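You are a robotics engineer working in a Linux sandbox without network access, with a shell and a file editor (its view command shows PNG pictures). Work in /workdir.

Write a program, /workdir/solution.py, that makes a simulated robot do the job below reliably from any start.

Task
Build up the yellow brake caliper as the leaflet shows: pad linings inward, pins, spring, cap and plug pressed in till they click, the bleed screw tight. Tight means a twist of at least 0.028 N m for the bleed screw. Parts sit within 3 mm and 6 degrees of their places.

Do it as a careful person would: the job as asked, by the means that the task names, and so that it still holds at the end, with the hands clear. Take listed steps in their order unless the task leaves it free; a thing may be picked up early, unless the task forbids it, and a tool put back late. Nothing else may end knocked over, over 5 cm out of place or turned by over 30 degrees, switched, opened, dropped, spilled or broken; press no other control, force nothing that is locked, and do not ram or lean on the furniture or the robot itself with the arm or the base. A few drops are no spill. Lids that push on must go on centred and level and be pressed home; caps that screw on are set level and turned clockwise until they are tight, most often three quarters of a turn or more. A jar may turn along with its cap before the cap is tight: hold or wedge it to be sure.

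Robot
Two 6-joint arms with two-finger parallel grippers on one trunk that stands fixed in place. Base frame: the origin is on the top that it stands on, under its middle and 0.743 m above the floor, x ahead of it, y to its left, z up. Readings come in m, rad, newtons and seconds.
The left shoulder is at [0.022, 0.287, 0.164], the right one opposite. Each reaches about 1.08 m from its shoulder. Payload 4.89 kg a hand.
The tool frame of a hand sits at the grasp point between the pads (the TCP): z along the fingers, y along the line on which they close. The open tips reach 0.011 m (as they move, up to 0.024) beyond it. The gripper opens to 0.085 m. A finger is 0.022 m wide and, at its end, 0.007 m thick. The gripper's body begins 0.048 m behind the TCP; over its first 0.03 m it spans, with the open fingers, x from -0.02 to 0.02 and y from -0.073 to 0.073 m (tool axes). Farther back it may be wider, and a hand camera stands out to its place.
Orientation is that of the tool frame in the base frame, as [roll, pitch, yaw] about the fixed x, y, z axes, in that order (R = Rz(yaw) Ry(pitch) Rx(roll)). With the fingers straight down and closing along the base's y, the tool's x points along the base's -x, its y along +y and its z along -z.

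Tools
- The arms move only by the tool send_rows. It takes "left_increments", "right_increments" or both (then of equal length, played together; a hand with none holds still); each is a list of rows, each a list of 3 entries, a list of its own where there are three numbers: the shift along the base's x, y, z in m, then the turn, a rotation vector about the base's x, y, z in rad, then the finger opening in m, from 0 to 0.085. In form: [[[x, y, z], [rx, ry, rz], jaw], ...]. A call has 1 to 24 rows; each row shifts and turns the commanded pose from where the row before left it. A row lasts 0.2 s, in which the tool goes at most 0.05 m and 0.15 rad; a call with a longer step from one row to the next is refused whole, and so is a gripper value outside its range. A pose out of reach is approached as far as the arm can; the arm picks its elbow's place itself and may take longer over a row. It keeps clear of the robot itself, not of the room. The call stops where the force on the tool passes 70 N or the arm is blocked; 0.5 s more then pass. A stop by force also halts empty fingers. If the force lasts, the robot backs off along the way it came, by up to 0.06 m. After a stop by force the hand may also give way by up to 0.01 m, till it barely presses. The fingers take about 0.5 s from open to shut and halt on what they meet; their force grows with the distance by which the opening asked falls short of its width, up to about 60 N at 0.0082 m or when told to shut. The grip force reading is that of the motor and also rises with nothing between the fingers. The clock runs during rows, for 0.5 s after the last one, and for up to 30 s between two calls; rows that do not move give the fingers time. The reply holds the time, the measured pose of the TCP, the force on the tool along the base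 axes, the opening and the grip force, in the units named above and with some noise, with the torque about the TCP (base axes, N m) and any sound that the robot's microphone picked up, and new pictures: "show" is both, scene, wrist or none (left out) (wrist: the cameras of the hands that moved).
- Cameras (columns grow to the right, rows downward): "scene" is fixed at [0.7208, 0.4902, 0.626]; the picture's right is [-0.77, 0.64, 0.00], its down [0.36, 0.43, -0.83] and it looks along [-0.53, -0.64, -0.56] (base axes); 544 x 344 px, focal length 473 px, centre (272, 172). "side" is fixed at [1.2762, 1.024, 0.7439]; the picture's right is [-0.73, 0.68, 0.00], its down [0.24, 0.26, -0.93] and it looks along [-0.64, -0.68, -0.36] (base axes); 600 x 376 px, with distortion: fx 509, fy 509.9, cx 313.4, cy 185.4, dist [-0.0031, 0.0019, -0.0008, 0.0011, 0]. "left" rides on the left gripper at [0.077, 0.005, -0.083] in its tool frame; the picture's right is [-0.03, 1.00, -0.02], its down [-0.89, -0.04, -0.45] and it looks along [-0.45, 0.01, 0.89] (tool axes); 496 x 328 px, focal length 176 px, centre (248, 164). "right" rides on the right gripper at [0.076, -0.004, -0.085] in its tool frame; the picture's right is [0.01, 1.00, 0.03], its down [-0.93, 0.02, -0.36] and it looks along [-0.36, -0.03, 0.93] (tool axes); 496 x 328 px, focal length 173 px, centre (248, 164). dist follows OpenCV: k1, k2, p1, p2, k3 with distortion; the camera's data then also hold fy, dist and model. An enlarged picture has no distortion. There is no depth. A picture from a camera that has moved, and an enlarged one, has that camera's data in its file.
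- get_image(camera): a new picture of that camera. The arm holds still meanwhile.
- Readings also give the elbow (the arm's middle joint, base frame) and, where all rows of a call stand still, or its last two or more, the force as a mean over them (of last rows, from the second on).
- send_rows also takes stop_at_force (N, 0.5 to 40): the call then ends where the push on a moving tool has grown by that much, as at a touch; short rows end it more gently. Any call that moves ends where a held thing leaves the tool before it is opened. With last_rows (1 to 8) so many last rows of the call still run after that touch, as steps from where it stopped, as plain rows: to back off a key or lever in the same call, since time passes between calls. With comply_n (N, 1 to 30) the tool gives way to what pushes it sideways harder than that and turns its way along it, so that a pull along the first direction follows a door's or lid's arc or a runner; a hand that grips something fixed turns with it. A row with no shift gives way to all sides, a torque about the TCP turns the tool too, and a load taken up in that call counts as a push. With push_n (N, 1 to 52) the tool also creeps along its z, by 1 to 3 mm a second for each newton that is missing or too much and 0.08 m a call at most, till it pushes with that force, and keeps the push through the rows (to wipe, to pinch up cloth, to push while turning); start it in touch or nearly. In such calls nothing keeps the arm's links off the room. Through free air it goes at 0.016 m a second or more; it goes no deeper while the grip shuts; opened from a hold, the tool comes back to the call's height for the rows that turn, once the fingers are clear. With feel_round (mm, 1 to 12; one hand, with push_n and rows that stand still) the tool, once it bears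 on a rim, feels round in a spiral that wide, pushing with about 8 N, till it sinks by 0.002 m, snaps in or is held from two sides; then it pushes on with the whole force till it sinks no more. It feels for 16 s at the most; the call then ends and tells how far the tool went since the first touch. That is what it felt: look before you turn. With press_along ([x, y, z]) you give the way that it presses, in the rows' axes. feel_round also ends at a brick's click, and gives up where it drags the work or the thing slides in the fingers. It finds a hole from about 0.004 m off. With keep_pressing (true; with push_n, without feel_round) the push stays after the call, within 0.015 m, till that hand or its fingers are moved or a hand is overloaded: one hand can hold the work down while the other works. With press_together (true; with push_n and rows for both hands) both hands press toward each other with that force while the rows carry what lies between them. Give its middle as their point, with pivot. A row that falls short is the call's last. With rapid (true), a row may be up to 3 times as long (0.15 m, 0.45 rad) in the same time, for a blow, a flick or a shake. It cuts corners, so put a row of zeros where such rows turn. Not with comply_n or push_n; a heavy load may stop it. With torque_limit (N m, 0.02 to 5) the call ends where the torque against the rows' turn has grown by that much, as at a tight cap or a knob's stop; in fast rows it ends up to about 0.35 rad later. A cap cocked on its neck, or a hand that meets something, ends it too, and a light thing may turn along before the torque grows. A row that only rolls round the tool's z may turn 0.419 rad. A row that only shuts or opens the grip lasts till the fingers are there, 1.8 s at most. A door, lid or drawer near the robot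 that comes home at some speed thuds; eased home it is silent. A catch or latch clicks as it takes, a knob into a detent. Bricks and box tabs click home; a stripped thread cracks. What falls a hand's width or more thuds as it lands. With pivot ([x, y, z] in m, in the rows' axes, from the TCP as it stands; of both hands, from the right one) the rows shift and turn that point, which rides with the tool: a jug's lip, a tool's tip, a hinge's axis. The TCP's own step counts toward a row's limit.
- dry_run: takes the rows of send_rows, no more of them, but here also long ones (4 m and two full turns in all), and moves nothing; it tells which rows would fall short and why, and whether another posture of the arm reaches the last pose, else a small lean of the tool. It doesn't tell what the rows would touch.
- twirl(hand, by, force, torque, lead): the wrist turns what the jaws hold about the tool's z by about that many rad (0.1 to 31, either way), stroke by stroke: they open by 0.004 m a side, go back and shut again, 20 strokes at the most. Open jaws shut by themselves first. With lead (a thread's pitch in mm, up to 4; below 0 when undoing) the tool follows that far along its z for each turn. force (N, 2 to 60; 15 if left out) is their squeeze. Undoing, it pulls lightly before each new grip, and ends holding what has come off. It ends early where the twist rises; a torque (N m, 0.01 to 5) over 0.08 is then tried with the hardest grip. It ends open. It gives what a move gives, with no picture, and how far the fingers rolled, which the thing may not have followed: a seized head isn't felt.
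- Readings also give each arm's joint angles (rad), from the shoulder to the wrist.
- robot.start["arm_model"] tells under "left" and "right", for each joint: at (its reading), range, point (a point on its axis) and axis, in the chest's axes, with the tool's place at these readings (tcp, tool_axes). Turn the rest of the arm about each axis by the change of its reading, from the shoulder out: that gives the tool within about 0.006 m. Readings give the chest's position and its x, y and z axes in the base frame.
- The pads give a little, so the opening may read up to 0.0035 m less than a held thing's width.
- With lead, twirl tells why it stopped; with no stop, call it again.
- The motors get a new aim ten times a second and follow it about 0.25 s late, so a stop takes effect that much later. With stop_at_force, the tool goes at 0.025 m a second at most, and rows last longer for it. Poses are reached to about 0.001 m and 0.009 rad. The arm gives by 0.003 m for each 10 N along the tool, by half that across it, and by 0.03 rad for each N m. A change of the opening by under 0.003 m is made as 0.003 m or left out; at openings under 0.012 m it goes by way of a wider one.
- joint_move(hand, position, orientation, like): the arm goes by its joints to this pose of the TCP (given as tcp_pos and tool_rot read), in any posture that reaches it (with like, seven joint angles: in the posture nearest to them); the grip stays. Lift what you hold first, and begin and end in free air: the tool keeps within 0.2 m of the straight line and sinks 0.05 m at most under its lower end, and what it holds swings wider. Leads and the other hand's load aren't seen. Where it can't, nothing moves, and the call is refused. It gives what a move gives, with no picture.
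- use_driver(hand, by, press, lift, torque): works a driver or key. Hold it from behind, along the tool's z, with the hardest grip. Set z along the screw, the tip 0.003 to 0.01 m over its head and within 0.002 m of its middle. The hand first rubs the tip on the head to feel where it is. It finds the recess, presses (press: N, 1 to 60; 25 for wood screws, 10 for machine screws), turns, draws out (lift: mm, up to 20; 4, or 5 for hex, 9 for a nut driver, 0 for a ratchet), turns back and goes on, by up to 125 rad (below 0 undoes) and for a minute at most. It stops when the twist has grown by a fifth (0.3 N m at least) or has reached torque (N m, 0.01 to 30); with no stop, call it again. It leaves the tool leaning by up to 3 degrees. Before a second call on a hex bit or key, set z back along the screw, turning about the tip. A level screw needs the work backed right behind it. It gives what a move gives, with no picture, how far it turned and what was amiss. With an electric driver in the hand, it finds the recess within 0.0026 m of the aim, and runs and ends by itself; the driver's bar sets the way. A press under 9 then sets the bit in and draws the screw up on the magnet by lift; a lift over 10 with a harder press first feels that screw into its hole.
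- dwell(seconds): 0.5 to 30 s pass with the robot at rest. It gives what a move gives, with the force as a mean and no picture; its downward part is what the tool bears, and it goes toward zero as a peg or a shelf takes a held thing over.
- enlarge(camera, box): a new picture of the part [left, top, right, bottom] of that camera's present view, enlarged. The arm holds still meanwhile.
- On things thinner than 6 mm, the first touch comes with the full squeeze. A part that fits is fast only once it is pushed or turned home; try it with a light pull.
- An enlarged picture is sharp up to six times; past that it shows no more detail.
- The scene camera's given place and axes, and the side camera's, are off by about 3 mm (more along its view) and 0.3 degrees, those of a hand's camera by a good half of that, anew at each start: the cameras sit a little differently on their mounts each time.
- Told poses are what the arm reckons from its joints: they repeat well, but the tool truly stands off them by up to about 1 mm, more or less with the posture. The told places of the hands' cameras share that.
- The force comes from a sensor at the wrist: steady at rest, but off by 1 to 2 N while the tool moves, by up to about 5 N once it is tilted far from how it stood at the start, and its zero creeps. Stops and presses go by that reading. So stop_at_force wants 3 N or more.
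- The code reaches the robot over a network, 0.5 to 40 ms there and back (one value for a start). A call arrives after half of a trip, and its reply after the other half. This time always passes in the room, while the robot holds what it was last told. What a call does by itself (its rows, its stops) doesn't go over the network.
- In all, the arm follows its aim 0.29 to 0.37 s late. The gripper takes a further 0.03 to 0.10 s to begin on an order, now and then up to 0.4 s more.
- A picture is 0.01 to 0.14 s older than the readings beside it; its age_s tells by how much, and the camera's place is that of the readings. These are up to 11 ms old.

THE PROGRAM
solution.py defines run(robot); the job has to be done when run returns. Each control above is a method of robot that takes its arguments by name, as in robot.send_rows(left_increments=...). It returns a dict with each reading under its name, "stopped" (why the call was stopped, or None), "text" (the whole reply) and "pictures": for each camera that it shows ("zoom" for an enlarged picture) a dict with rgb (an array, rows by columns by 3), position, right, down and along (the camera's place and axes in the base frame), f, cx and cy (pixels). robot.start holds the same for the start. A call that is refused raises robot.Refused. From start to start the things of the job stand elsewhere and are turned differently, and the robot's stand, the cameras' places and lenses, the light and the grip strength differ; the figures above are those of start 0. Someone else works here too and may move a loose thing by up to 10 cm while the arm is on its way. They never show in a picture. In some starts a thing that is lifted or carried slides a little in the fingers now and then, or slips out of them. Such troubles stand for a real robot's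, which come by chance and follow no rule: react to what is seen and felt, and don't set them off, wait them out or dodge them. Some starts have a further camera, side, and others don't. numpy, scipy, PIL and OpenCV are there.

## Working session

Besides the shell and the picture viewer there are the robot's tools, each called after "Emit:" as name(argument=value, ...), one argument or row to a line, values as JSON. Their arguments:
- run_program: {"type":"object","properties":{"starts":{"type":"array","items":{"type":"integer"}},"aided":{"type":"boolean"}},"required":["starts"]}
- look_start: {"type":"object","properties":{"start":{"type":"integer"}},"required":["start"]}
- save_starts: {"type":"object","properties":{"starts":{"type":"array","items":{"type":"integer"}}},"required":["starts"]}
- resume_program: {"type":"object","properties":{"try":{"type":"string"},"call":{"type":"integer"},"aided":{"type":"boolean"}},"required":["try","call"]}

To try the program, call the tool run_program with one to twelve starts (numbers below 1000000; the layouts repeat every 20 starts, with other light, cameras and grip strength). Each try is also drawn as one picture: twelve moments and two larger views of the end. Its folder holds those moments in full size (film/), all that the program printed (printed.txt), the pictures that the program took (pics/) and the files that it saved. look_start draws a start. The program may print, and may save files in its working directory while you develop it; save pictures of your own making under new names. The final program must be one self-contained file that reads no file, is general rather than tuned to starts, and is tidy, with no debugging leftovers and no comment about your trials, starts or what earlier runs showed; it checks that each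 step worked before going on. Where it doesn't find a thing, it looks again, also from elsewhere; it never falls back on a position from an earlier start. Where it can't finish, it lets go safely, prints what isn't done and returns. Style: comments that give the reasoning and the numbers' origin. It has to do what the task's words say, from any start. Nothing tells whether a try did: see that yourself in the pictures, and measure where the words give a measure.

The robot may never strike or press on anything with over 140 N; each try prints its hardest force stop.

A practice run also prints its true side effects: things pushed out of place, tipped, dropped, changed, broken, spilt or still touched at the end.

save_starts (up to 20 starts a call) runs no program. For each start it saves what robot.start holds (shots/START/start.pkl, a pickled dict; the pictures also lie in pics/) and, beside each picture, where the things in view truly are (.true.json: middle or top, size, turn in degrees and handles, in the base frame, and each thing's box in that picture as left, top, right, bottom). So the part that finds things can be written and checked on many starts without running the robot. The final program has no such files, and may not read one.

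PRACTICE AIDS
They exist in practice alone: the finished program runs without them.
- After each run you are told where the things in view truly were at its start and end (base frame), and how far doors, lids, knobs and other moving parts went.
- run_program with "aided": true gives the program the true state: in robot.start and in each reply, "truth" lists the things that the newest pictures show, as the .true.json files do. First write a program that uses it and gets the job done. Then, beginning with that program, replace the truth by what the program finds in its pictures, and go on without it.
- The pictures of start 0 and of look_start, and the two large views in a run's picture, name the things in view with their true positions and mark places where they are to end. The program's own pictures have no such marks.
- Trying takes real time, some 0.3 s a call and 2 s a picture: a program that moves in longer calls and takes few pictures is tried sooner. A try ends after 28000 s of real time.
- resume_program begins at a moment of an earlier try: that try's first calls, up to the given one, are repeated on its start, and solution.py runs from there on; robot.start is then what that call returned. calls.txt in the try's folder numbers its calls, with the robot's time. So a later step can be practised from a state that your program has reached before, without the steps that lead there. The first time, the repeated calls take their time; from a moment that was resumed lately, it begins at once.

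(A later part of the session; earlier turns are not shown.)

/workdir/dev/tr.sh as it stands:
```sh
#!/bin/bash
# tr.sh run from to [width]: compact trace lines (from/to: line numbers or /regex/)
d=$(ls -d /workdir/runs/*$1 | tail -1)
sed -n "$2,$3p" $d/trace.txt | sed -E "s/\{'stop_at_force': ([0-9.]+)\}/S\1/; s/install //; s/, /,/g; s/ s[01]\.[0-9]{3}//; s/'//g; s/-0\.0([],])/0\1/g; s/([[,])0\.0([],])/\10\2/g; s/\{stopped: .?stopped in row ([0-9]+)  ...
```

```bash
cd /workdir; cat src/j_parts.py src/k_survey.py
```

```text
# ---------------------------------------------------------------------------------------------
# The parts: how each is held, and how it goes in
# ---------------------------------------------------------------------------------------------

# tips: the fingertips' pose in the part's frame. width: the opening read when it is held there.
# cost: how much room the grip is worth less than the best one. short: how far from its seat the
# part is when the fingers are in the way and have to take it anew.
Grip = collections.namedtuple("Grip", "tips width cost short")

# nose: the point that enters first. way: where it goes, in the caliper's frame. stroke: from the
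# nose entering to the seat. spins: the turns about z that leave the part as it is. squeeze: how far
# the jaws are told to shut beyond its width. bears: how far before its seat it may come to a stop
# by right, to be pressed or screwed on from there. clicks: whether it has a catch.
Kind = collections.namedtuple("Kind", "shape colour grips nose way stroke spins squeeze bears clicks")

LEANS = (0, -12, 12, -22, 22)


def grips_at(x, z, lowest, width, yaws, leans=LEANS, cost=0.0, short=0.0):
    """Grips with the fingers' middle line through a point (mm) and their lowest corner at a level.
    They may lean about the line on which they close, which takes the wrist round what is near."""
    grips = []
    for yaw, lean in itertools.product(yaws, leans):
        sin, cos = abs(math.sin(lean * DEG)), math.cos(lean * DEG)
        depth = (z - lowest - CORNER_X * sin - CORNER_RADIUS * (1 - cos)) / cos
        line = Pose(MM * np.array([x, 0, z]), pointing_down(yaw * DEG) @ turn(lean * DEG * Y))
        grips.append(Grip(line @ Pose(depth * MM * Z), width * MM, cost + abs(lean) / 100, short * MM))
    return grips


def pin_grips():
    """By the head, best with the camera over the point. Where the hand cannot get that far back
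    from the caliper, by the shank between the cradle's posts, to be fed in hand over hand."""
    grips = []
    for (yaw, cost), lean in itertools.product(((0, 0.0), (180, 0.6)), LEANS):
        ahead = 11.5 + abs(lean) / 7  # from the fingers' middle to where they meet the washer
        grips += grips_at(-ahead, 0, -8, 9.1, [yaw], [lean], cost)
        for x, width in ((-6, 9.1), (-2, 9.1), (2, 9.1), (17, 5), (25, 5), (34, 5), (39, 5), (43, 5), (47, 5)):
            grips += grips_at(x, 0, -8, width, [yaw], [lean], cost + 0.6 + x / 50, short=x + ahead + 1.5)
    return grips


def at(x, y, z, yaw=0, tip=ZERO):
    """A pose from mm and degrees: first tipped by a rotation vector, then turned by yaw."""
    return Pose(MM * np.array([x, y, z]), turn(yaw * DEG * Z) @ turn(np.multiply(tip, DEG)))


FULL_GRIP = 10 * MM
STROKE = 120 * DEG  # the wrist turns the screw by two flats at a time
ALL_ROUND, FLATS = range(0, 360, 30), range(0, 360, 60)
# By the back plate's top, in the middle, where the fingers pass between the caliper's lugs.
PAD_KIND = Kind(PAD, DRAB, grips_at(0, -8, -16, 4.7, (0, 180)),
                -PAD_HEIGHT * MM * Z, -Z, 70.5 * MM, [0], FULL_GRIP, 2 * MM, False)
PIN_KIND = Kind(PIN, DRAB, pin_grips(), PIN_LENGTH * MM * X, Y, PIN_LENGTH * MM, [0], FULL_GRIP, 55 * MM, True)
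# By the walls of its hat, or else by its edges, so that the fingers stay clear of the pads.
SPRING_KIND = Kind(SPRING, STEEL,
                   grips_at(0, 20, 12.5, 17.3, (90, 270)) + grips_at(0, 20, 14, 21.1, (0, 180), cost=0.3),
                   ZERO, -Z, 10 * MM, [0, 180], FULL_GRIP, 5 * MM, True)
# By two flats of its hexagon, and upright, as the wrist has to turn it.
SCREW_KIND = Kind(SCREW, BRASS, grips_at(0, -14, -17.3, 10.5, FLATS, [0]),
                  -SCREW_LENGTH * MM * Z, -Z, 10.1 * MM, FLATS, 5 * MM, 8 * MM, False)
PLUG_KIND = Kind(PLUG, RED, grips_at(0, -5, -9.5, 12.4, ALL_ROUND),
                 -PLUG_LENGTH * MM * Z, -Z, 9 * MM, ALL_ROUND, FULL_GRIP, 5 * MM, True)
# The cap is hollow rubber: a full grip flattens it to 7 mm.
CAP_KIND = Kind(CAP, BLACK, grips_at(0, -5, -9, 12.8, ALL_ROUND),
                -CAP_LENGTH * MM * Z, -Z, 11 * MM, ALL_ROUND, 6 * MM, 6 * MM, True)

# Where the parts are laid out: the holder, the places in it, and how far from them they may sit.
HOLES = ((24, 42.7), (71.75, 42.7))
HOMES = {
    PAD: (RACK, [at(x, slot * RACK_SLOT_Y + side * 4.77, RACK_FLOOR + PAD_HEIGHT, 90 - 90 * side)
                 for slot in (-1, 1) for side in (-1, 1) for x in range(-28, 29, 7)], 0.002),
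    PIN: (BLOCK, [at(x, side * CRADLE_Y, CRADLE_Z, 90 * side) for x in CRADLE_XS for side in (-1, 1)], 0.01),
    SCREW: (BLOCK, [at(x, y, 38.6, yaw) for x, y in HOLES for yaw in (0, 20, 40)], 0.005),
    PLUG: (BLOCK, [at(x, y, 32.1) for x, y in HOLES], 0.005),
    CAP: (BLOCK, [], 0)}

# The ways that a part can lie on a level top.
RESTS = {
    PAD: [at(0, 0, PAD_HEIGHT), at(0, 36, PLATE_HALF, 0, -90 * X), at(0, -36, -LINING_Y, 0, 90 * X)],
    PIN: [at(-35, 0, 4.55, 0, 1.6 * Y)],
    SPRING: [at(0, 0, 0), at(0, 0, 10.55, 0, 90 * X), at(0, 0, SPRING_HEIGHT, 0, 180 * X)],
    SCREW: [at(0, -15, 5.3, 0, 90 * X)],
    PLUG: [at(0, 0, PLUG_LENGTH), at(0, -11, 6.1, 0, 102 * X), at(0, -11, 13.5, 0, 64 * X), at(0, 0, 0, 0, 180 * X)],
    CAP: [at(0, 0, CAP_LENGTH), at(0, -7, 6.4, 0, 90 * X), at(0, 0, 0, 0, 180 * X)]}

# seat: the part's place in the caliper's frame, turned the way that suits the hand.
Plan = collections.namedtuple("Plan", "hand grip seat tools")


class Part(Body):
    """A body that has a seat on the caliper. Its pose is None while it has yet to be found."""

    def __init__(self, name, kind, seat):
        super().__init__(kind.shape, None)
        self.name, self.kind, self.seat = name, kind, seat
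        self.fast = False   # whether it has clicked, or been screwed tight
        self.traces = []    # the places where it was last known to be, the latest first
        self.failures = []  # the plans that came to nothing
        self.barred = []    # those of them that were out of reach, as it lies now

    def lose(self, place):
        self.pose, self.hand, self.traces, self.barred = None, None, [place] + self.traces, []


def tool_at(pose, grip):
    """The tool's pose when it holds a part that is at this pose."""
    tips = pose @ grip.tips
    return Pose(tips.p - finger_reach(grip.width) * tips.R[:, 2], tips.R)


def opening(grip):
    """The jaws' opening on the way to a grip and away from it: 5 mm to spare on each side."""
    return grip.width + 10 * MM


def hovering(tool):
    """The pose from which the camera takes its last look at a part, with the fingers clear of it."""
    return tool @ Pose(-0.05 * Z)


# A part sets out with its nose so far before the hole. Before that it is measured so far higher up,
# where it is clear of the caliper even if it has slid in the fingers.
STAND_OFF, OVER_SEAT = 3 * MM, 16 * MM


# Turns in the caliper's frame that swing a pin's head up or aside, the smallest first.
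SLANTS = sorted(box(range(-12, 1), [0], range(-20, 21)), key=norm)


def on_way(part, seat, caliper, back):
    """A part's pose so far before its seat. Where the mast stands close before the caliper, a pin
    enters aslant, by as little as takes its head past; its lug, 13 mm deep, has play for that."""
    pose = caliper.pose @ seat.shifted(-back * part.kind.way)
    if part.shape is not PIN:
        return pose
    hinge = Pose(pose.out(min(back + 6.5 * MM, PIN_LENGTH) * X), caliper.pose.R)
    slanted = (hinge @ at(0, 0, 0, 0, slant) @ hinge.inverse() @ pose for slant in SLANTS)
    return next((pin for pin in slanted if MAST_STEM.clearance(pin.out(PIN.patch.skin)) > 1.5 * MM), pose)


def short_of_seat(part, pose, caliper):
    """How far a part's nose is from where it belongs: back along its way, and to the side."""
    off = caliper.pose.into(pose.out(part.kind.nose)) - part.seat.out(part.kind.nose)
    back = -off @ part.kind.way
    return back, norm(off + back * part.kind.way)


def is_begun(part, pose, caliper):
    """Whether a part at this pose sits in its hole, if not all the way."""
    back, aside = short_of_seat(part, pose, caliper)
    return back < part.kind.stroke - MM and aside < 6 * MM


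def choose_plan(part, bench, caliper):
    """The way to take a part to its seat that leaves the most room, and the tool poses on it. A part
    that already sits in its hole only has to be pushed on."""
    kind, ranked = part.kind, []
    begun, back = is_begun(part, part.pose, caliper), short_of_seat(part, part.pose, caliper)[0]
    grips = [grip for grip in kind.grips if not begun or grip.short <= max(0, back - 10 * MM)]
    seats, before = spun(part.seat, kind.spins), functools.cache(lambda seat, by: on_way(part, seat, caliper, by))
    for hand in HANDS:
        room, known = bench.room(hand, but=part, alone=True), {}
        for grip, seat in itertools.product(grips, seats):
            if begun and norm(turn_between(part.pose.R, caliper.pose.R @ seat.R)) > 0.6:
                continue
            if any(barred.hand == hand and barred.grip is grip for barred in part.barred):
                continue
            tools = [tool_at(part.pose, grip), tool_at(before(seat, grip.short), grip)]
            tools += [hovering(tool) for tool in tools]
            if not begun:
                tools += [tool_at(before(seat, kind.stroke + STAND_OFF), grip).shifted(up * Z) for up in (0, OVER_SEAT)]
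            if part.shape is SCREW:
                tools += [tools[1] @ upright(ZERO, share * STROKE) for share in (0.25, 0.5, 0.75, 1, 1.25)]
            keys = [(*tool.p.round(3), *tool.R.round(2).flat, grip.width) for tool in tools]
            for key, tool in zip(keys, tools):
                if key not in known:
                    posture = Posture(hand, tool)
                    known[key] = room.around(posture, opening(grip), ROOM_AT_WORK), posture.roll, posture.bend
            rooms, rolls, bends = zip(*(known[key] for key in keys))
            if not begun:
                rooms += (room.for_jaws(tools[0], opening(grip), grip.width),)
            # A sharply bent elbow brings the forearm up against the robot's own body.
            cost = grip.cost + 0.1 * (hand != bench.busy) + 0.02 * (np.ptp(rolls) + np.abs(rolls).max())
            cost += 3 * max(0, max(bends) - 2.6)
            cost += sum(0.08 * (failed.hand == hand) + 0.05 * (failed.grip is grip) for failed in part.failures)
            ranked.append((min(rooms), cost, Plan(hand, grip, seat, tools)))
    parking, best_worth, best = functools.cache(bench.parking), -math.inf, None
    for room, cost, plan in sorted(ranked, key=lambda entry: entry[1] - entry[0]):
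        if room > 0 and room - cost > best_worth:
            room = min(room, parking(plan.hand)(plan.tools)[0])
            if room > 0 and room - cost > best_worth:
                best_worth, best = room - cost, plan
    if not best:
        raise Trouble(f"neither hand has room to take the {part.name} to its seat")
    return best


# ---------------------------------------------------------------------------------------------
# Finding the things
# ---------------------------------------------------------------------------------------------

# The share of its edges that is found for a thing that is there is 0.5 to 0.9, by chance under 0.4.
SURE, LIKELY = 0.53, 0.42
PLAIN = 0.62  # the same for the best of the many poses that are tried for a loose part
WORK_RADIUS = 0.6  # the job's things stand round the caliper; what is further off is another's


class Survey:
    """Finds the things on the bench and keeps their places up to date."""

    def __init__(self, bench, parts):
        self.bench, self.rig, self.parts = bench, bench.rig, parts
        self.caliper, self.leaflet, self.block, self.rack = self.large = [
            Body(shape, None) for shape in (CALIPER, LEAFLET, BLOCK, RACK)]
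        bench.things = self.large + parts
        self.wide_shots = [shot for shot in self.rig.first_shots if shot.camera.name != "side"]
        self.caliper_shots = []
        self.calibrated = set()

    def look_around(self):
        """Finds the large things. Till then the arms only draw back, rise and roll."""
        wanted = ((self.caliper, YELLOW), (self.leaflet, PAPER), (self.block, WOOD), (self.rack, WOOD))
        for furthest, height, rolls in ((0.45, 0.5, (-1.5, -2.85)), (0.35, 0.62, (-2.2, 0)), (0.27, 0.42, (-1, -2))):
            for roll in rolls:
                for hand in HANDS:
                    swing, reach, _, _ = bearings(hand, self.wide_shots[0].tools[hand])
                    goal = held_out(hand, swing, np.clip(reach - 0.04, 0.22, furthest), height, roll)
                    self.rig.move(hand, *swung(hand, self.rig.tool(hand), goal))
                self.wide_shots += [self.rig.shot(hand) for hand in HANDS]
            self.wide_shots.append(self.rig.shot("scene"))
            if all(thing.pose or self.find_upright(thing, colour) for thing, colour in wanted):
                return
        raise Trouble("the caliper, the leaflet, the block and the rack were not all found")

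    def candidates(self, shape, colour, count):
        """Poses on the bench where the colours suggest such a thing."""
        places = ColourMap(self.wide_shots, self.bench.height).places(
            shape, colour, self.bench.size, [thing for thing in self.large if thing.pose])
        return itertools.islice((pose for pose in itertools.islice(places, 40) if self.is_near(pose.p)), count)

    def is_near(self, place):
        return not self.caliper.pose or norm(place - self.caliper.pose.p) < WORK_RADIUS

    def find_upright(self, thing, colour):
        """Tries the likely places of a thing with close-ups from all cameras, where they stand."""
        shape, others, found = thing.shape, self.bench.others(thing), []
        # The caliper tells the bench's height and the size; only the leaflet has a size of its own.
        doubts = doubt(0.01, 0.004 if shape is CALIPER else 0.001, 0, 0.1, 0.04 * (shape in (CALIPER, LEAFLET)))
        for guess in self.candidates(shape, colour, 5):
            if thing is self.leaflet:
                shots = self.wide_shots[-8:]
                poses = [pose for size in (0.95, 1, 1.06) for pose in spun(Pose(guess.p, guess.R, size), range(-12, 13, 4))]
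            else:
                shots = self.rig.close_ups(self.rig.cameras, guess.out(shape.skin[::20]), 0.05, others)
                poses = spun(guess, [half + angle for half in (0, 180) for angle in range(-40, 41, 8)])
            body = match_among(shape, poses, shots, 0.02 + shape.radius / 8, doubts, others)
            if thing is self.caliper and calibrated_fit(body, shots, doubts, [*2 * NEAR, *NEAR]) < LIKELY:
                for camera in self.rig.cameras.values():
                    camera.reset()
            found.append((body, shots))
            if body.match > (LIKELY if thing is self.caliper else SURE):
                break
        best, shots = max(found, key=lambda entry: entry[0].match, default=(thing, []))
        if best.match < LIKELY:
            return False
        thing.pose = best.pose
        if thing is self.caliper:
            self.bench.height, self.bench.size, self.caliper_shots = thing.pose.p[2], thing.pose.s, shots
            balance(thing, shots, others)
        right_way_round(thing, shots, doubts, others)
        if thing is self.rack:
            self.sort_out(thing, shots)  # the pads stand tall enough to be in an arm's way
        return True

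    def calibrate(self, hand):
        """Looks at the caliper from three sides and at the hand's own fingers. That gives the true
        seat of its camera, and the caliper's place and size to about half a millimetre."""
        bench, rig, caliper = self.bench, self.rig, self.caliper
        if hand in self.calibrated:
            return
        # A sideways step gives the depth, a half turn the camera's own offset.
        poses = [pose for roll, aside in ((-1.5, 0.09), (-1.5, -0.09), (1.5, 0.09))
                 for pose in sorted(bench.viewpoints(hand, caliper.pose.p, aside),
                                    key=lambda pose: abs(Posture(hand, pose).roll - roll) + 10 * pose.p[2])[:1]]
        bench.make_way(hand, poses)
        rig.grip(hand, WIDE_OPEN)
        shots = []
        for pose in poses:
            bench.travel(hand, pose)
            shots += rig.close_ups([hand], caliper.pose.out(CALIPER.skin[::20]), 5 * MM)
        pads = box((-0.011, 0.011), (-0.05, 0.05), (-0.027, 0.011))
        shots += rig.close_ups([hand], rig.tool(hand).out(pads), 4 * MM)
        doubts = doubt(0.01, 0.01, 0.001, 0.05, 0.03)
        self.caliper_shots += shots
        calibrated_fit(caliper, self.caliper_shots, doubts, [*2 * NEAR, *NEAR], bench.others())
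        if judge(caliper, shots, bench.others()) < LIKELY:
            raise Trouble("the caliper does not show clearly from close by")
        self.calibrated.add(hand)
        balance(caliper, shots, bench.others(caliper))
        rise = caliper.pose.p[2] - bench.height
        bench.height, bench.size = caliper.pose.p[2], caliper.pose.s
        for thing in bench.others(caliper, self.leaflet):
            thing.pose = Pose(thing.pose.p + rise * Z, thing.pose.R, bench.size)

    def sort_out(self, holder, shots):
        """Looks in a holder's places for those of its parts that have yet to be seen."""
        for part in self.parts:
            shape, homes, play = HOMES.get(part.shape, (None,) * 3)
            if shape is holder.shape and not part.pose and homes:
                self.pick_out(part, [holder.pose @ home for home in homes], play, shots, 0.3 if part.shape is PAD else LIKELY)
            elif shape is holder.shape and not part.pose:
                body = self.spot(part, shots[0])
                part.pose = body.pose if body.match > PLAIN else None

    def best_of(self, part, poses, reach, shots):
        """The best match for a part so far round some poses; without its colour it counts for half."""
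        others, colour = self.bench.others(part), part.kind.colour
        body = match_among(part.shape, poses, shots, reach, doubt(3 * MM, 0.4 * MM, 0.003, 0.1), others, colour)
        if body.pose:
            body.match *= min(1, 0.5 + 1.7 * max(tint(body, shot, colour, others) for shot in shots))
        return body

    def pick_out(self, part, poses, reach, shots, enough):
        """Looks for a part so far round some poses, and takes its pose if it is there."""
        body = self.best_of(part, poses, reach, shots)
        if body.match >= enough:
            part.pose = body.pose
        return body.match >= enough

    def confirm(self, part, shots):
        """Whether a part still lies where it was seen, give or take a few mm; measures it anew."""
        poses = spun(part.pose, (-20, 0, 20) if part.shape is SCREW else (0,))
        body = max((self.best_of(part, poses, reach, shots) for reach in (0, 5 * MM)), key=lambda body: body.match)
        if body.match >= LIKELY:
            part.pose = body.pose
        return body.match >= LIKELY

    def spot(self, part, shot):
        """Looks closely at whatever has a part's colour and breadth in a picture from above, and
        tries it in each way that it can lie on what is there. Returns the best match."""
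        bench, patch, colour = self.bench, part.shape.patch, part.kind.colour
        others, best, looks = bench.others(part), Body(part.shape, None), 0
        breadth = math.sqrt(np.sort(np.ptp(patch.corners, axis=0))[:2].prod())
        scale = shot.scale(shot.at_height(shot.size / 2, bench.height))
        for pixel in itertools.islice(blobs(shot, colour, breadth * scale), 30):
            ray = shot.at_height(pixel, bench.height + np.arange(0.25, 110, 0.5) * MM)
            free = ray[shot.shows(ray, self.large)]
            if not len(free) or not shot.shows(ray[8:9], [self.leaflet])[0] or not self.is_near(free[0]):
                continue
            for close in self.rig.close_ups([shot.camera.name], free[:20], 2 * part.shape.radius):
                for rest in RESTS[part.shape]:
                    poses = spun(upright(free[0], 0, bench.size) @ rest, range(0, 360, 6 if part.shape.radius > 0.03 else 15))
                    middles = [pose.out(patch.middle) for pose in poses]
                    poses = [pose.shifted(shot.at_height(pixel, middle[2]) - middle) for pose, middle in zip(poses, middles)]
                    body = self.best_of(part, poses, patch.radius, [close])
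                    if body.match > best.match:
                        doubted = sum(norm(body.pose.p - place) < 0.02 for place in part.traces[1:])
                        body.match = plainness(body, close, BENCH if len(free) == len(ray) else WOOD, others) * 0.85 ** doubted
                    best = max(best, body, key=lambda body: body.match)
            looks += 1
            if best.match > PLAIN or looks == 8:
                break
        return best

    def in_hole(self, part, shots, likely=()):
        """The best match for a part that sits in the caliper, at a likely pose or anywhere along its
        way in: the fingers may have slid along it, and a click takes it in by itself."""
        backs = np.arange(0, part.kind.stroke, 5 * MM)
        return self.settled(part, [*likely, *(on_way(part, part.seat, self.caliper, back) for back in backs)], shots)

    def settled(self, part, poses, shots):
        """Fits a part that sits in its hole, from several first poses; the first is the likeliest.
        The hole holds it sideways but lets it tilt: a pin that is half out droops by some 4 degrees."""
        kind, caliper = part.kind, self.caliper.pose
        mouth = Pose(caliper.out(part.seat.out(kind.nose) - (kind.stroke - 6 * MM) * kind.way), caliper.R)
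        play = 2 * MM if part.shape in (PAD, SPRING) else 0.3 * MM
        doubts = np.array([*np.maximum(play, 3 * MM * np.abs(kind.way)), 0.04, 0.04, 0.1 if part.shape is SCREW else 0.02, 0])
        turns = {PIN: [ZERO, 4 * X], SCREW: [ZERO, -20 * Z, 20 * Z]}.get(part.shape, [ZERO])
        bodies = [Body(part.shape, mouth @ at(0, 0, 0, 0, by) @ mouth.inverse() @ pose) for pose in poses for by in turns]
        for body in bodies:
            fit(body, shots, doubts, NEAR, self.bench.others(part), hinge=mouth)
        return max(bodies, key=lambda body: body.match + 0.04 * (body in bodies[:len(turns)]))

    def follow(self, holder, shots):
        """Measures a holder again, as someone may have moved it along with what is on it."""
        before, others = holder.pose, self.bench.others(holder)
        riders = [part for part in others if part in self.parts and
                  np.all(np.abs(before.into(part.pose.p)[:2]) < holder.shape.corners.max(0)[:2])]
        doubts, near = doubt(5 * MM, 0.3 * MM, 0, 0.05), Body(holder.shape, before)
        if fit(near, shots, doubts, NEAR, others) < LIKELY and near.points > 100:
            near = match_among(holder.shape, spun(before, range(-40, 41, 5)), shots, 0.11, doubts, self.large[:2])
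        if near.match > LIKELY and near.points > 100:
            holder.pose = near.pose
            for part in riders:
                part.pose = holder.pose @ before.inverse() @ part.pose

    def places_for(self, part):
        """Where to look: where it last was, in its holder, where its colour shows, round the caliper."""
        yield from part.traces[:2]
        yield from (holder.pose.p for holder in self.large if holder.shape is HOMES.get(part.shape, [None])[0])
        self.wide_shots += [self.rig.shot(name) for name in (*HANDS, "scene")]
        if part.shape is SPRING:
            yield from (pose.p for pose in self.candidates(SPRING, STEEL, 2))
        yield from (self.caliper.pose.out((x, y, 0)) for x in (-0.2, 0.2, 0, -0.4, 0.4) for y in (0.12, -0.08))

    def find(self, part):
        """Looks for a part from above, place after place, till it is sure or has looked everywhere."""
        seen, found = [], [Body(part.shape, None)]
        for place in self.places_for(part):
            place = place * (1, 1, 0) + self.bench.height * Z
            under_leaflet = LEAFLET.clearance(self.leaflet.pose.into([place])) < 0.01
            if under_leaflet or any(norm(place - other) < 0.04 for other in seen):
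                continue
            seen.append(place)
            for shot in self.bench.look_at(place, 0.12):
                for holder in (self.block, self.rack):
                    if norm(holder.pose.p - place) < 0.2:
                        self.follow(holder, [shot])
                        self.sort_out(holder, [shot])
                if part.pose:
                    return
                if part.traces and norm(self.caliper.pose.p - place) < 0.12:
                    seated = (self.caliper.pose @ part.seat).out(part.shape.skin)
                    found.append(self.in_hole(part, self.close_look(shot.camera.name, seated, part.kind.stroke)))
                if found[-1].match < PLAIN:
                    found.append(self.spot(part, shot))
            if found[-1].match > PLAIN:
                break
        best = max(found, key=lambda body: body.match)
        if best.match < LIKELY:
            raise Trouble("it was not found")
        part.pose = best.pose

    def close_look(self, hand, points, margin=0.025):
        """Close-ups near the caliper, from the hand and the fixed cameras. An arm's told pose is off
        by up to 1 mm, so the caliper is measured anew by its camera, and the others are tied to that."""
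        caliper, fixed = self.caliper, [name for name in self.rig.cameras if name not in HANDS]
        covers = [thing for thing in self.bench.things if thing.pose and thing is not caliper]
        shots = self.rig.close_ups([hand], points, max(margin, 0.025))
        if hand in self.calibrated:
            fit(caliper, shots, doubt(0.7 * MM, 0.1 * MM, 0, 0.001), FINE, covers)
        for shot in self.rig.close_ups(fixed, points, max(margin, 0.025), [self.leaflet]):
            gauge = Body(CALIPER, caliper.pose)
            if fit(gauge, [shot], doubt(1.5 * MM, 1.5 * MM), NEAR[1:], covers) > LIKELY:
                shot.told = shot.told.shifted(caliper.pose.p - gauge.pose.p)
                shots.append(shot)
        return shots
```

```bash
cd /workdir; dev/tr.sh 036_start78 38 72 200; echo ...; dev/tr.sh 036_start78 196 216 200
```

```text
  11.4 PLAN back pad right  cost 0.00 short 0.000 [[-0.25,0.38,0.08,1.16],[0.31,0.48,0.1,-1.19]]
  11.4  way left [ 0.43  0.45  0.5  -2.85] [ 0.43  0.27  0.6  -1.5 ] room [1. 1.] top 0.60 n 11
  23.9 make_way travel l 11  [249.4,185.9,599.6] F [0,-0.3,-0.3] gap 85.2 0.1 
  24.7 calibrate grip r 1  [529.5,-402.0,499.6] F [0.1,0.1,0] gap 85.2 0.0 
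  24.7  way right [-0.25  0.45  0.5  -2.85] [ 0.43  0.44  0.18 -1.14] room [1. 1.] top 0.48 n 15
  28.5 calibrate travel r 15  [408.7,-113.1,180.3] F [0.4,-0.3,0.6] gap 85.2 0.1 
  28.5  way right [ 0.43  0.44  0.18 -1.15] [ 0.31  0.6   0.18 -1.27] room [1. 1.] top 0.18 n 7
  30.7 calibrate travel r 7  [588.8,-113.5,181.4] F [-0.1,0.2,-0.1] gap 85.2 0.0 
  30.7  way right [ 0.3   0.6   0.18 -1.27] [0.19 0.56 0.18 1.76] room [1. 1.] top 0.18 n 24
  36.3 calibrate travel r 24  [587.9,-182.9,181.6] F [0.3,0.1,-0.1] gap 85.2 0.1 
  36.3  fit#33 calibrated_fit CALIPER [498.2,-147.0,-6.4] [0.1,0,86.2] d[-0.2,1.1,2.8] m0.71 n13092 [sc9,ri10,le11,si12,ri21,ri22,ri23,ri24]
  36.3  way right [0.19 0.56 0.18 1.77] [-0.25  0.38  0.13  1.16] room [1. 1.] top 0.18 n 9
  40.4 take travel r 9  [464.0,-386.0,134.6] F [0.2,0.1,0.1] gap 14.9 0.0 
  40.4  fit#34 match_among PAD [465.0,-384.5,76.5] [0,0,-80.8] d[0.5,1.7,0.1] m0.81 n617 [ri25]
  40.4  fit#35 match_among PAD [465.0,-384.5,76.5] [0,0,-80.8] d[0.5,-0.4,0.1] m0.81 n618 [ri25]
  41.6 take settle r 2  [465.5,-384.6,110.2] F [-0.1,0.1,0.3] gap 14.9 0.1 
  43.2 attempt take r 1 S7.0 [465.2,-384.7,85.0] F [0.2,0.2,0] gap 14.9 0.0 
  44.1 take settle r 1  [465.2,-384.7,85.0] F [-0.2,0.1,-0.2] gap 14.9 0.2 
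  45.6 take grip r 1  [465.2,-384.6,85.0] F [0,0.1,0.2] gap 4.8 34.1 
  47.0 attempt carry_in r 5  [464.7,-384.2,116.4] F [0.3,0.1,-0.3] gap 0.0 29.3 {stopped: stopped in row 5 (right hand): the held thing left the tool; the commanded pose is now the measured one}
  48.1 let_go grip r 1  [464.7,-384.3,116.5] F [0.2,0.3,-0.4] gap 14.9 0.0 
  49.5 put_away let_go r 4  [464.6,-384.1,166.1] F [0.4,-0.1,-0.3] gap 14.9 0.1 
  49.5 PRINT back pad: stopped in row 5 (right hand): the held thing left the tool; the commanded pose is now the measured one
  49.5  way right [-0.25  0.38  0.17  1.17] [-0.34  0.38  0.18  1.23] room [1. 1.] top 0.18 n 3
  51.1 look_at travel r 3  [459.6,-419.4,184.3] F [0.3,0.4,0.2] gap 14.9 0.1 
  51.1  fit#36 follow RACK [492.6,-379.1,-6.2] [0,0.0,-80.7] d[0.1,1.6,0] m0.80 n438 [ri26]
  51.1  fit#37 match_among PAD [458.8,-392.6,76.1] [0,0,99.2] d[-0.2,-0.7,0] m0.40 n288 [ri26]
  51.1  fit#38 match_among PAD [456.1,-376.2,76.1] [0,0,99.4] d[-0.7,0,0] m0.47 n281 [ri26]
  51.1  fit#39 match_among PAD [465.0,-385.9,76.1] [0,0.0,-81.1] d[-1.0,2.3,0] m0.70 n256 [ri26]
  51.1  fit#40 match_among PAD [464.8,-384.2,76.1] [0,0,-81.2] d[-0.1,1.7,0] m0.76 n258 [ri26]
  51.1 PLAN back pad right  cost 0.00 short 0.000 [[-0.25,0.38,0.08,-1.97],[0.31,0.48,0.1,1.95]]
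  51.1  way right [-0.34  0.38  0.18  1.23] [-0.25  0.38  0.13 -1.97] room [1. 1.] top 0.18 n 25
  57.2 take travel r 24  [465.2,-383.8,133.1] F [0.2,0.2,-0.3] gap 14.9 0.1 
  58.1 take travel r 1  [465.2,-383.9,133.2] F [0.3,0.1,-0.2] gap 14.9 0.1 
  58.1  fit#41 match_among PAD [464.6,-384.9,76.2] [-0.2,0,-81.5] d[-0.2,-0.8,0.1] m0.69 n703 [ri27]
...
 120.5 PLAN first pin right  cost 0.00 short 0.000 [[0.59,0.72,0.04,0.85],[0.22,0.53,0.1,0.29]]
 120.5  way right [0.66 0.74 0.18 2.23] [0.59 0.72 0.09 0.85] room [1. 1.] top 0.17 n 11
 126.0 take travel r 11  [589.9,91.4,90.2] F [0.3,0.5,0] gap 18.7 0.1 
 126.0  fit#121 match_among PIN [578.4,94.9,24.0] [0,0,164.1] d[-0.2,-0.3,0] m0.57 n230 [ri43]
 126.0  fit#122 match_among PIN [578.4,94.9,24.0] [0,0,164.1] d[-0.2,-0.3,0] m0.57 n230 [ri43]
 127.2 take settle r 2  [589.1,91.9,65.4] F [0,0.1,-0.4] gap 18.7 0.1 
 128.9 attempt take r 1 S7.0 [589.2,92.0,40.5] F [0.3,0.5,0.2] gap 18.7 0.2 
 129.9 take grip r 1  [589.2,92.0,40.4] F [0.2,0.5,0.1] gap 9.2 35.8 
 131.6 attempt carry_in r 5  [589.2,91.8,75.2] F [0.5,-0.2,-0.4] gap 0.0 28.7 {stopped: stopped in row 5 (right hand): the held thing left the tool; the commanded pose is now the measured one}
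 132.7 let_go grip r 1  [589.2,91.8,75.2] F [0.2,0.1,-0.5] gap 18.7 0.0 
 134.1 put_away let_go r 4  [589.1,91.9,125.5] F [0.6,0.2,-0.5] gap 18.7 0.1 
 134.1 PRINT first pin: stopped in row 5 (right hand): the held thing left the tool; the commanded pose is now the measured one
 134.1  way right [0.59 0.72 0.13 0.87] [0.61 0.73 0.18 0.61] room [1. 1.] top 0.18 n 4
 136.0 look_at travel r 4  [581.1,104.1,183.2] F [0.5,0.3,-0.2] gap 18.7 0.0 
 136.0  fit#123 follow BLOCK [558.4,173.0,-6.6] [0,0,75.0] d[-0.2,0,0.1] m0.74 n450 [ri44]
 136.0  fit#124 match_among PIN [579.7,94.8,24.1] [0,0.0,164.3] d[-1.2,-0.4,0] m0.84 n96 [ri44]
 136.0  fit#125 match_among PIN [501.1,116.7,24.1] [0,0,-15.0] d[-0.8,0.9,0] m0.72 n99 [ri44]
 136.0  fit#126 match_among PIN [504.2,159.1,24.1] [0,0.0,-15.2] d[0.8,0.1,0] m0.16 n64 [ri44]
 136.0 PLAN first pin right  cost 0.00 short 0.000 [[0.58,0.72,0.04,0.86],[0.22,0.53,0.1,0.29]]
 136.0  way right [0.61 0.73 0.18 0.6 ] [0.58 0.72 0.09 0.86] room [1. 1.] top 0.15 n 4
 139.4 take travel r 4  [590.7,92.0,90.3] F [0.4,0,0.1] gap 18.7 0.2 
```

```bash
cd /workdir; cat src/a_head.py src/g_rig.py src/h_room.py src/i_bench.py
```

```text
"""Builds up the yellow brake caliper: pads, pins, spring, bleed screw, inlet plug, dust cap."""
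import collections
import contextlib
import functools
import itertools
import math

import cv2
import numpy as np
from scipy.spatial import ConvexHull, cKDTree
from scipy.spatial.distance import cdist
from scipy.spatial.transform import Rotation

MM = 0.001
DEG = math.pi / 180
X, Y, Z = np.eye(3)
ZERO = np.zeros(3)
HANDS = ("left", "right")
OTHER = {"left": "right", "right": "left"}


class Trouble(Exception):
    """A step did not work out as it should; the text says what was seen or felt."""


class OutOfReach(Trouble):
    """An arm cannot get to where it is wanted. Nothing has been touched."""


# ---------------------------------------------------------------------------------------------
# Poses
# ---------------------------------------------------------------------------------------------

def norm(v):
    return float(np.linalg.norm(v))


def unit(v):
    return v / np.maximum(np.linalg.norm(v, axis=-1, keepdims=True), 1e-12)


def wrap(angle):
    return (angle + math.pi) % (2 * math.pi) - math.pi


def turn(vector):
    """The matrix of a rotation vector."""
    return cv2.Rodrigues(np.asarray(vector, float))[0]


def turn_between(first, second):
    """The rotation vector, about the base's axes, that takes one orientation into the other."""
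    return Rotation.from_matrix(second @ first.T).as_rotvec()


class Pose:
    """A frame: its origin p, its axes as the columns of R, and the size s of what it carries."""

    def __init__(self, p=ZERO, R=np.eye(3), s=1.0):
        self.p, self.R, self.s = np.array(p, float), np.array(R, float), float(s)

    def __matmul__(self, inner):
        return Pose(self.out(inner.p), self.R @ inner.R, self.s * inner.s)

    def out(self, points):
        """Points given in this frame, in the frame around it."""
        return self.p + self.s * np.asarray(points, float) @ self.R.T

    def into(self, points):
        return (np.asarray(points, float) - self.p) @ self.R / self.s

    def inverse(self):
        return Pose(self.into(ZERO), self.R.T, 1 / self.s)

    def shifted(self, by):
        return Pose(self.p + by, self.R, self.s)

    @property
    def yaw(self):
        return math.atan2(self.R[1, 0], self.R[0, 0])

    @property
    def lean(self):
        """The angle between this frame's z and the vertical."""
        return math.acos(np.clip(self.R[2, 2], -1, 1))


def upright(p, yaw, s=1.0):
    return Pose(p, turn(yaw * Z), s)


def pointing_down(yaw):
    """The tool's axes with the fingers straight down and the camera's side facing along yaw."""
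    return turn(yaw * Z) @ np.diag([1.0, -1.0, -1.0])


# ---------------------------------------------------------------------------------------------
# The robot's controls
# ---------------------------------------------------------------------------------------------

WIDE_OPEN, MOST_ROWS = 0.085, 24
ROW_SHIFT, ROW_TURN = 0.04, 0.14  # a little under what one row may take
GIVE = 0.3 * MM                   # how far the arm gives along the tool for each newton


class Rig:
    """The robot, with its latest readings and the number of clicks that it has heard."""

    def __init__(self, robot):
        self.robot, self.readings, self.clicks = robot, robot.start, 0
        self.pictures = robot.start["pictures"]
        self.cameras = {name: Camera(name, picture) for name, picture in self.pictures.items()}
        self.first_shots = [Shot(self.cameras[name], picture, robot.start)
                            for name, picture in self.pictures.items()]
        self.mounts = {shot.camera.name: self.tool(shot.camera.name).inverse() @ shot.told
                       for shot in self.first_shots if shot.camera.name in HANDS}
        self.jaws = {hand: min(self.gap(hand), WIDE_OPEN) for hand in HANDS}
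        self.tares = {hand: ZERO for hand in HANDS}

    def call(self, control, **arguments):
        """Runs a control; returns why it was stopped, or None."""
        try:
            self.readings = getattr(self.robot, control)(**arguments)
        except self.robot.Refused as refusal:
            return f"the robot refused: {refusal}"
        self.clicks += self.heard("snap") or self.heard("click")
        return self.readings["stopped"]

    def heard(self, sound):
        return sound in str(self.readings.get("heard"))

    def tool(self, hand):
        return tool_pose(self.readings, hand)

    def gap(self, hand):
        return self.readings[f"{hand}_finger_gap"]

    def force(self, hand):
        return np.array(self.readings.get(f"{hand}_mean force", self.readings[f"{hand}_contact_force"]))

    def tare(self, hand):
        self.stay(hand, 2)
        self.tares[hand] = self.force(hand)

    def load(self, hand):
        """The force that has come onto the tool since it was last tared."""
        return self.force(hand) - self.tares[hand]

    def twist(self, hand):
        """The torque that resists a clockwise roll. One reading is off by up to 0.03 N m, hence five."""
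        torques = []
        for _ in range(5):
            self.call("dwell", seconds=0.5)
            torques.append(self.readings[f"{hand}_torque"])
        return -np.mean(torques, 0) @ self.tool(hand).R[:, 2]

    def shot(self, name):
        return Shot(self.cameras[name], self.robot.get_image(camera=name)["pictures"][name], self.readings)

    def close_ups(self, names, points, margin, covers=()):
        """Enlarged pictures of the points and so much around them, from those of the cameras that
        have a good part of them in view."""
        shots = []
        for name in names:
            camera = self.cameras[name]
            view = Shot(camera, self.pictures[name], self.readings)
            if name in HANDS:
                view.told = self.tool(name) @ self.mounts[name]
            if view.shows(points, covers).mean() < 0.2:
                continue
            pixels = view.project(points).clip(0, camera.size)
            span = np.ptp(pixels, axis=0) + 2 * margin * view.scale(points.mean(0))
            half = camera.size / 2 * np.clip((span / camera.size).max(), 1 / 6, 0.98)
            middle = np.clip((pixels.min(0) + pixels.max(0)) / 2, half, camera.size - half)
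            reply = self.robot.enlarge(camera=name, box=[*(middle - half).tolist(), *(middle + half).tolist()])
            shots.append(Shot(camera, reply["pictures"]["zoom"], self.readings))
        return shots

    def rows(self, hand, poses, pace=ROW_SHIFT, spin_pace=ROW_TURN):
        rows, last = [], self.tool(hand)
        for pose in poses:
            shift, spin = pose.p - last.p, turn_between(last.R, pose.R)
            count = max(1, math.ceil(norm(shift) / pace), math.ceil(norm(spin) / spin_pace))
            rows += [[(shift / count).tolist(), (spin / count).tolist(), float(self.jaws[hand])]] * count
            last = pose
        return rows

    def reaches(self, hand, poses):
        """Whether the arm can pass through the poses without meeting a joint's stop or the robot."""
        some = poses[::-math.ceil(len(poses) / MOST_ROWS)][::-1]
        reply = self.robot.dry_run(**{f"{hand}_increments": self.rows(hand, some, math.inf, math.inf)})
        return not any("fall short" in key for key in reply)

    def move(self, hand, *poses, pace=ROW_SHIFT, spin_pace=ROW_TURN, **limits):
        """Goes through the poses in straight lines; returns why it was stopped, or None."""
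        rows = self.rows(hand, poses, pace, spin_pace)
        for at in range(0, len(rows), MOST_ROWS):
            stopped = self.call("send_rows", **{f"{hand}_increments": rows[at:at + MOST_ROWS]}, **limits)
            if stopped:
                return stopped
        return None

    def shift(self, hand, by, **options):
        return self.move(hand, self.tool(hand).shifted(by), **options)

    def roll(self, hand, angle, spin_pace, lead=0.0, **limits):
        """Rolls the tool about its z, and advances it by lead for each turn."""
        goal = self.tool(hand) @ upright(lead * angle / math.tau * Z, angle)
        return self.move(hand, goal, spin_pace=spin_pace, **limits)

    def ease(self, hand):
        """Takes the load off the tool, a little less each time than the arm is said to give."""
        for _ in range(6):
            load, along = self.load(hand), self.tool(hand).R[:, 2]
            if norm(load) < 5:
                break
            self.shift(hand, GIVE * (0.7 * load + 0.3 * (load @ along) * along))

    def stay(self, hand, rows, **options):
        return self.move(hand, *[self.tool(hand)] * rows, **options)

    def grip(self, hand, jaw):
        self.jaws[hand] = jaw
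        self.stay(hand, 1)

    def settle(self, hand, pose, point=ZERO, within=0.5 * MM):
        """Brings the tool, and above all that point of its frame, exactly to a pose nearby. The
        joints stick and slip by about 1 mm, so each round makes up only a part of the miss."""
        for share in (1, 0.7, 0.6, 0.6, 0.5, 0.5, 0.5):
            now = self.tool(hand)
            miss, spin = pose.out(point) - now.out(point), turn_between(now.R, pose.R)
            if norm(miss) < within and norm(spin) < 0.008:
                break
            axes = turn(share * spin) @ now.R
            stopped = self.move(hand, Pose(now.out(point) + share * miss - axes @ point, axes), pace=0.015)
            if stopped:
                raise Trouble(stopped)


# ---------------------------------------------------------------------------------------------
# Getting about: room for the arms, and ways through it
# ---------------------------------------------------------------------------------------------

ROOM_WANTED = 0.02       # round the arms, and round the fingers while they travel
ROOM_AT_WORK = 1.5 * MM  # round the fingers at a part or a seat


class Room:
    """The free space between things, the bench top, the mast and the other arm's balls."""

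    def __init__(self, things, bench, balls):
        self.tree = cKDTree(np.vstack([9 * Z] + [thing.pose.out(points) for thing in things
                                                 for points in (thing.shape.skin, thing.shape.corners)]))
        self.bench, self.balls = bench, np.vstack([MAST, balls])

    def gaps(self, balls):
        to_things = self.tree.query(balls[:, :3], distance_upper_bound=0.12)[0]
        return np.minimum(np.minimum(to_things, balls[:, 2] - self.bench) - balls[:, 3],
                          gaps_between(balls, self.balls))

    def around(self, posture, jaw, at_fingers=ROOM_WANTED):
        """1 if the arm has all the room wanted, 0 if it touches."""
        if not posture.reached:
            return -9.0
        balls = hand_balls(round(jaw, 3))
        wanted = np.interp(balls[:, 2], [-0.09, -0.02], [ROOM_WANTED, at_fingers])
        shoulder, upper_arm, *rest = posture.arm
        hand = posture.carried(balls)
        hand_gaps = np.minimum(self.gaps(hand), gaps_between(hand, np.vstack([shoulder, upper_arm])))
        return min(1.0, (hand_gaps / wanted).min(), self.gaps(np.vstack([upper_arm, *rest])).min() / ROOM_WANTED)

    def for_jaws(self, tool, wide, shut):
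        """The same for the pads as they shut, by their exact shape."""
        near = self.tree.data[[0] + self.tree.query_ball_point(tool.p, 0.04)]
        return min(1.0, jaws_sweep(wide, shut).clearance(tool.into(near)) / ROOM_AT_WORK)

    def along(self, hand, path, jaw, load):
        """The room at each pose of a path: for the arm, and for its load (balls in the tool frame)."""
        postures = [Posture(hand, pose) for pose in path]
        return np.array([(self.around(posture, jaw), self.gaps(posture.carried(load)).min(initial=ROOM_WANTED) / ROOM_WANTED)
                         for posture in postures])

    def way(self, hand, start, goal, jaw, load, reaches):
        """The poses on the way from one to another that has the most room for the least detour: up,
        across and down, if need be by a bow out to the front. Only close to an end that is tight
        itself may it be tight. Returns None if there is no such way that the arm also reaches."""
        at_ends = self.along(hand, [start, goal], jaw, load)
        best_worth, best = -math.inf, None
        for bow, rise in sorted(itertools.product((0, 0.08, 0.2), (0, 0.04, 0.1, 0.16, 0.24, 0.32, 0.42)), key=sum):
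            if at_ends[1, 0] < -0.2 or best_worth > at_ends.min(0).mean() + 1 - bow - rise:
                break
            level = min(start.p[2], goal.p[2]) + rise
            first, last = (pose.shifted(max(0, level - pose.p[2]) * Z) for pose in (start, goal))
            corners = [first, first.shifted(bow * X), last.shifted(bow * X), last]
            across = [pose for a, b in zip(corners, corners[1:]) for pose in swung(hand, a, b)] or [last]
            up, down = swung(hand, start, first), swung(hand, last, goal)
            path = up + across + down
            room = self.along(hand, path, jaw, load)
            apart = np.array([[norm((pose.p - end.p)[:2]) + 0.05 * norm(pose.R - end.R) for end in (start, goal)] for pose in path])
            needed = (at_ends - 0.2 + apart[..., None] / 0.1).min(1).clip(None, 0.2)
            worth = room.min(0).mean() + room[len(up):len(up + across)].min() - bow - rise
            if worth > best_worth and np.all(room > needed) and reaches(hand, path):
                best_worth, best = worth, path + [goal]
        return best


def swung(hand, start, goal):
    """Tool poses, about a row apart, between two. Swing and roll change evenly, so the wrist turns
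    the way round that its joint allows."""
    first, last = bearings(hand, start), bearings(hand, goal)
    leans = [turn_between(np.eye(3), held_out(hand, *at).R.T @ pose.R) for at, pose in ((first, start), (last, goal))]
    swing, _, _, roll = last - first
    count = math.ceil(max(1.2 * norm(goal.p - start.p) / ROW_SHIFT,
                          (abs(swing - roll) + norm(leans[1] - leans[0])) / ROW_TURN) - 1e-3)
    return [held_out(hand, *(first + t * (last - first))) @ Pose(ZERO, turn((1 - t) * leans[0] + t * leans[1]))
            for t in np.linspace(0, 1, count + 1)[1:]]


def parked(hand, swing):
    """An arm folded up high, over all that stands on the bench and over the other arm's wrist."""
    return held_out(hand, swing, 0.27, 0.6, -1.5)


class Bench:
    """What stands where, and the arms' moves among it."""

    def __init__(self, rig):
        self.rig = rig
        self.things = []
        self.height, self.size = 0.0, 1.0  # of the bench top, and of the job's things
        self.busy = None                   # the hand that was last at work

    def others(self, *but):
        """The things whose places are known and that no hand holds."""
        return [thing for thing in self.things if thing.pose and not thing.hand and thing not in but]

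    def balls(self, hand, tool, first_limb=0):
        posture = Posture(hand, tool)
        return np.vstack([*posture.arm[first_limb:], posture.carried(hand_balls(WIDE_OPEN))])

    def room(self, hand, but=None, alone=False):
        """The room for an arm. With alone, only the shoulder of the other one counts. The leaflet's
        ends are seen from afar, to some 25 mm, so it counts as that much longer."""
        other, things = (OTHER[hand], self.rig.tool(OTHER[hand])), self.others(but)
        things += [Body(LEAFLET, thing.pose @ Pose(x * X)) for thing in things if thing.shape is LEAFLET
                   for x in (-0.025, 0.025)]
        return Room(things, self.height, Posture(*other).arm[0] if alone else self.balls(*other))

    def route(self, hand, goal):
        """The poses that take a hand, with what it holds, through free air to a goal, or None."""
        loads = [thing.pose.out(thing.shape.skin[::12]) for thing in self.things if thing.hand == hand]
        load = np.insert(np.vstack([np.zeros((0, 3))] + loads), 3, 4 * MM, axis=1)
        return self.room(hand).way(hand, self.rig.tool(hand), goal, self.rig.jaws[hand], load, self.rig.reaches)

    def travel(self, hand, goal, route=None):
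        route = route or self.route(hand, goal)
        if not route:
            raise OutOfReach(f"the {hand} arm has no free way to {goal.p.round(3)}")
        stopped = self.rig.move(hand, *route)
        if stopped:
            raise Trouble(stopped)

    def swings(self, hand):
        """The swings that an arm can get to: the foot of its upper arm sweeps round some 70 mm over
        the bench and cannot pass a taller thing."""
        room, now = self.room(hand, alone=True), Posture(hand, self.rig.tool(hand)).swing

        def gap(swing):
            return room.gaps(Posture(hand, parked(hand, swing)).arm[1]).min()

        least = min(2 * MM, gap(now) - MM)
        return [now] + [swing for step in (-0.1, 0.1) for swing in itertools.takewhile(
            lambda swing: abs(swing) < 2 and gap(swing) > least, itertools.count(now + step, step))]

    def parking(self, hand):
        """Returns a function that tells, for poses of this hand, how much room the other arm can
        leave them (1 is plenty) and where it best waits for that, swinging as little as may be."""
        idle, own = OTHER[hand], self.swings(hand)
        room, swings = self.room(idle, alone=True), self.swings(idle)
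        stands = [(pose, self.balls(idle, pose, 1), room.around(Posture(idle, pose), WIDE_OPEN) / 3 - abs(swing - swings[0]) / 10)
                  for swing in swings for pose in [parked(idle, swing)]]

        def best_for(poses):
            needed = np.vstack([self.balls(hand, pose) for pose in poses])
            rated = [(min(1, gaps_between(balls, needed).min() / (3 * ROOM_WANTED)), worth, pose)
                     for pose, balls, worth in stands]
            left, _, pose = max(rated, key=lambda entry: entry[0] + entry[1])
            gets_there = all(min(own) - 0.1 < Posture(hand, pose).swing < max(own) + 0.1 for pose in poses)
            return (min(1, 3 * left) if gets_there else -1), pose

        return best_for

    def fold(self, hand):
        """Takes a hand up and to its own side, as far as there is a way."""
        tool = self.rig.tool(hand)
        swing = bearings(hand, tool)[0]
        for pose in (parked(hand, min(swing, 0.3)), parked(hand, min(swing, 0.7)), parked(hand, swing), tool.shifted(0.15 * Z)):
            route = self.route(hand, pose)
            if route:
                self.rig.move(hand, *route)
                return

    def make_way(self, hand, poses):
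        """Takes the other arm out of the way of these poses, after this one if it bars the way."""
        idle, pose = OTHER[hand], self.parking(hand)(poses)[1]
        if norm(self.rig.tool(idle).p - pose.p) > 0.01:
            route = self.route(idle, pose)
            if not route:
                self.fold(hand)
            self.travel(idle, pose, route)
        self.busy = hand

    def viewpoints(self, hand, place, aside=0.0):
        """Poses with room to spare from which the hand's camera looks down on a place of the bench,
        past the fingers, in the order of their roll."""
        room, found = self.room(hand, alone=True), []
        for yaw in np.arange(8) * 45 * DEG:
            axes = pointing_down(yaw)
            poses = [Pose(place * (1, 1, 0) + (self.height + height) * Z + axes @ (-0.035, aside, 0), axes)
                     for height in (0.19, 0.26, 0.34)]
            found += [pose for pose in poses if room.around(Posture(hand, pose), WIDE_OPEN) > 0.6][:1]
        return sorted(found, key=lambda pose: Posture(hand, pose).roll)

    def look_at(self, place, span):
        """A close-up of a place of the bench from a hand over it, if one can get there."""
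        def effort(choice):
            hand, pose = choice
            _, reach, height, roll = bearings(hand, pose)
            # Close to its shoulder an arm stands in its own view.
            return ((hand != self.busy) + 10 * height + 20 * max(0, 0.33 - reach) +
                    0.3 * abs(roll - Posture(hand, self.rig.tool(hand)).roll))

        parking = functools.cache(self.parking)
        choices = sorted(((hand, pose) for hand in HANDS for pose in self.viewpoints(hand, place)), key=effort)
        for hand, pose in itertools.islice(((hand, pose) for hand, pose in choices if parking(hand)([pose])[0] > 0.5), 4):
            with contextlib.suppress(OutOfReach):
                self.make_way(hand, [pose, pose.shifted(-0.1 * Z)])
                self.travel(hand, pose)
                break
        square = place + box((-span, 0, span), (-span, 0, span), (0.02,))
        return self.rig.close_ups([self.busy or HANDS[0]], square, 0)
```

```bash
cd /workdir; for s in 79 90 93 80; do echo == $s; grep -n "PRINT\|PLAN\|MEASURE" runs/036_start$s/trace.txt | cut -c1-150 | grep -i "spring\|screw" ; done
```

```text
== 79
505: 265.9 PLAN spring left  cost 0.00 short 0.000 [[0.63, 0.35, 0.03, -2.58], [1.02, 0.37, 0.13, -2.23]]
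540: 294.1 MEASURE spring fast [0.  0.  0.2] 0.2
541: 294.1 PLAN bleed screw left  cost 0.00 short 0.000 [[1.31, 0.66, 0.04, -0.55], [1.02, 0.44, 0.13, 1.43]]
670: 532.0 PRINT bleed screw: its thread has not taken
685: 533.7 PLAN bleed screw left begun cost 0.00 short 0.000 [[1.02, 0.44, 0.13, 1.44], [1.02, 0.44, 0.13, 1.43]]
741: 586.1 MEASURE bleed screw fast [-0.  -0.2  0.3] 0.2
== 90
328: 177.2 PLAN spring left  cost 0.30 short 0.000 [[1.46, 0.7, 0.03, 0.29], [1.12, 0.46, 0.12, -0.45]]
338: 189.9 PRINT spring: the fingers missed it
354: 191.8 PLAN spring left  cost 0.12 short 0.000 [[1.5, 0.63, 0.03, -1.23], [1.13, 0.46, 0.12, -2.02]]
386: 219.3 MEASURE spring fast [-0.  -0.   0.1] 0.1
387: 219.3 PLAN bleed screw right  cost 0.00 short 0.000 [[1.2, 0.59, 0.04, -0.23], [1.17, 0.4, 0.12, -2.49]]
542: 438.3 MEASURE bleed screw fast [-0.  -0.   0.1] 0.4
== 93
1382: 461.1 PRINT spring: it was not found
1500: 503.8 PLAN spring left  cost 0.00 short 0.000 [[0.29, 0.33, 0.03, 0.05], [0.99, 0.35, 0.12, 0.91]]
1545: 545.5 MEASURE spring fast [ 0.  -0.   0.2] 0.2
1546: 545.5 PLAN bleed screw left  cost 0.00 short 0.000 [[1.3, 0.67, 0.04, -0.54], [0.99, 0.42, 0.12, 1.43]]
1705: 726.5 MEASURE bleed screw fast [0.  0.  0.1] 0.5
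== 80
414: 214.3 PLAN spring left  cost 0.00 short 0.000 [[1.28, 0.61, 0.03, 1.43], [1.07, 0.46, 0.12, 1.11]]
421: 222.3 PRINT spring: it is no longer where it was seen
449: 224.5 PLAN spring left  cost 0.30 short 0.000 [[1.39, 0.69, 0.04, -0.09], [1.07, 0.46, 0.12, -0.46]]
488: 260.6 MEASURE spring fast [0.1 0.1 0.1] 0.1
489: 260.6 PLAN bleed screw right  cost 0.00 short 0.000 [[1.19, 0.6, 0.04, -0.57], [1.11, 0.4, 0.12, -2.59]]
648: 499.7 MEASURE bleed screw fast [-0.  0. -0.] 0.6
```

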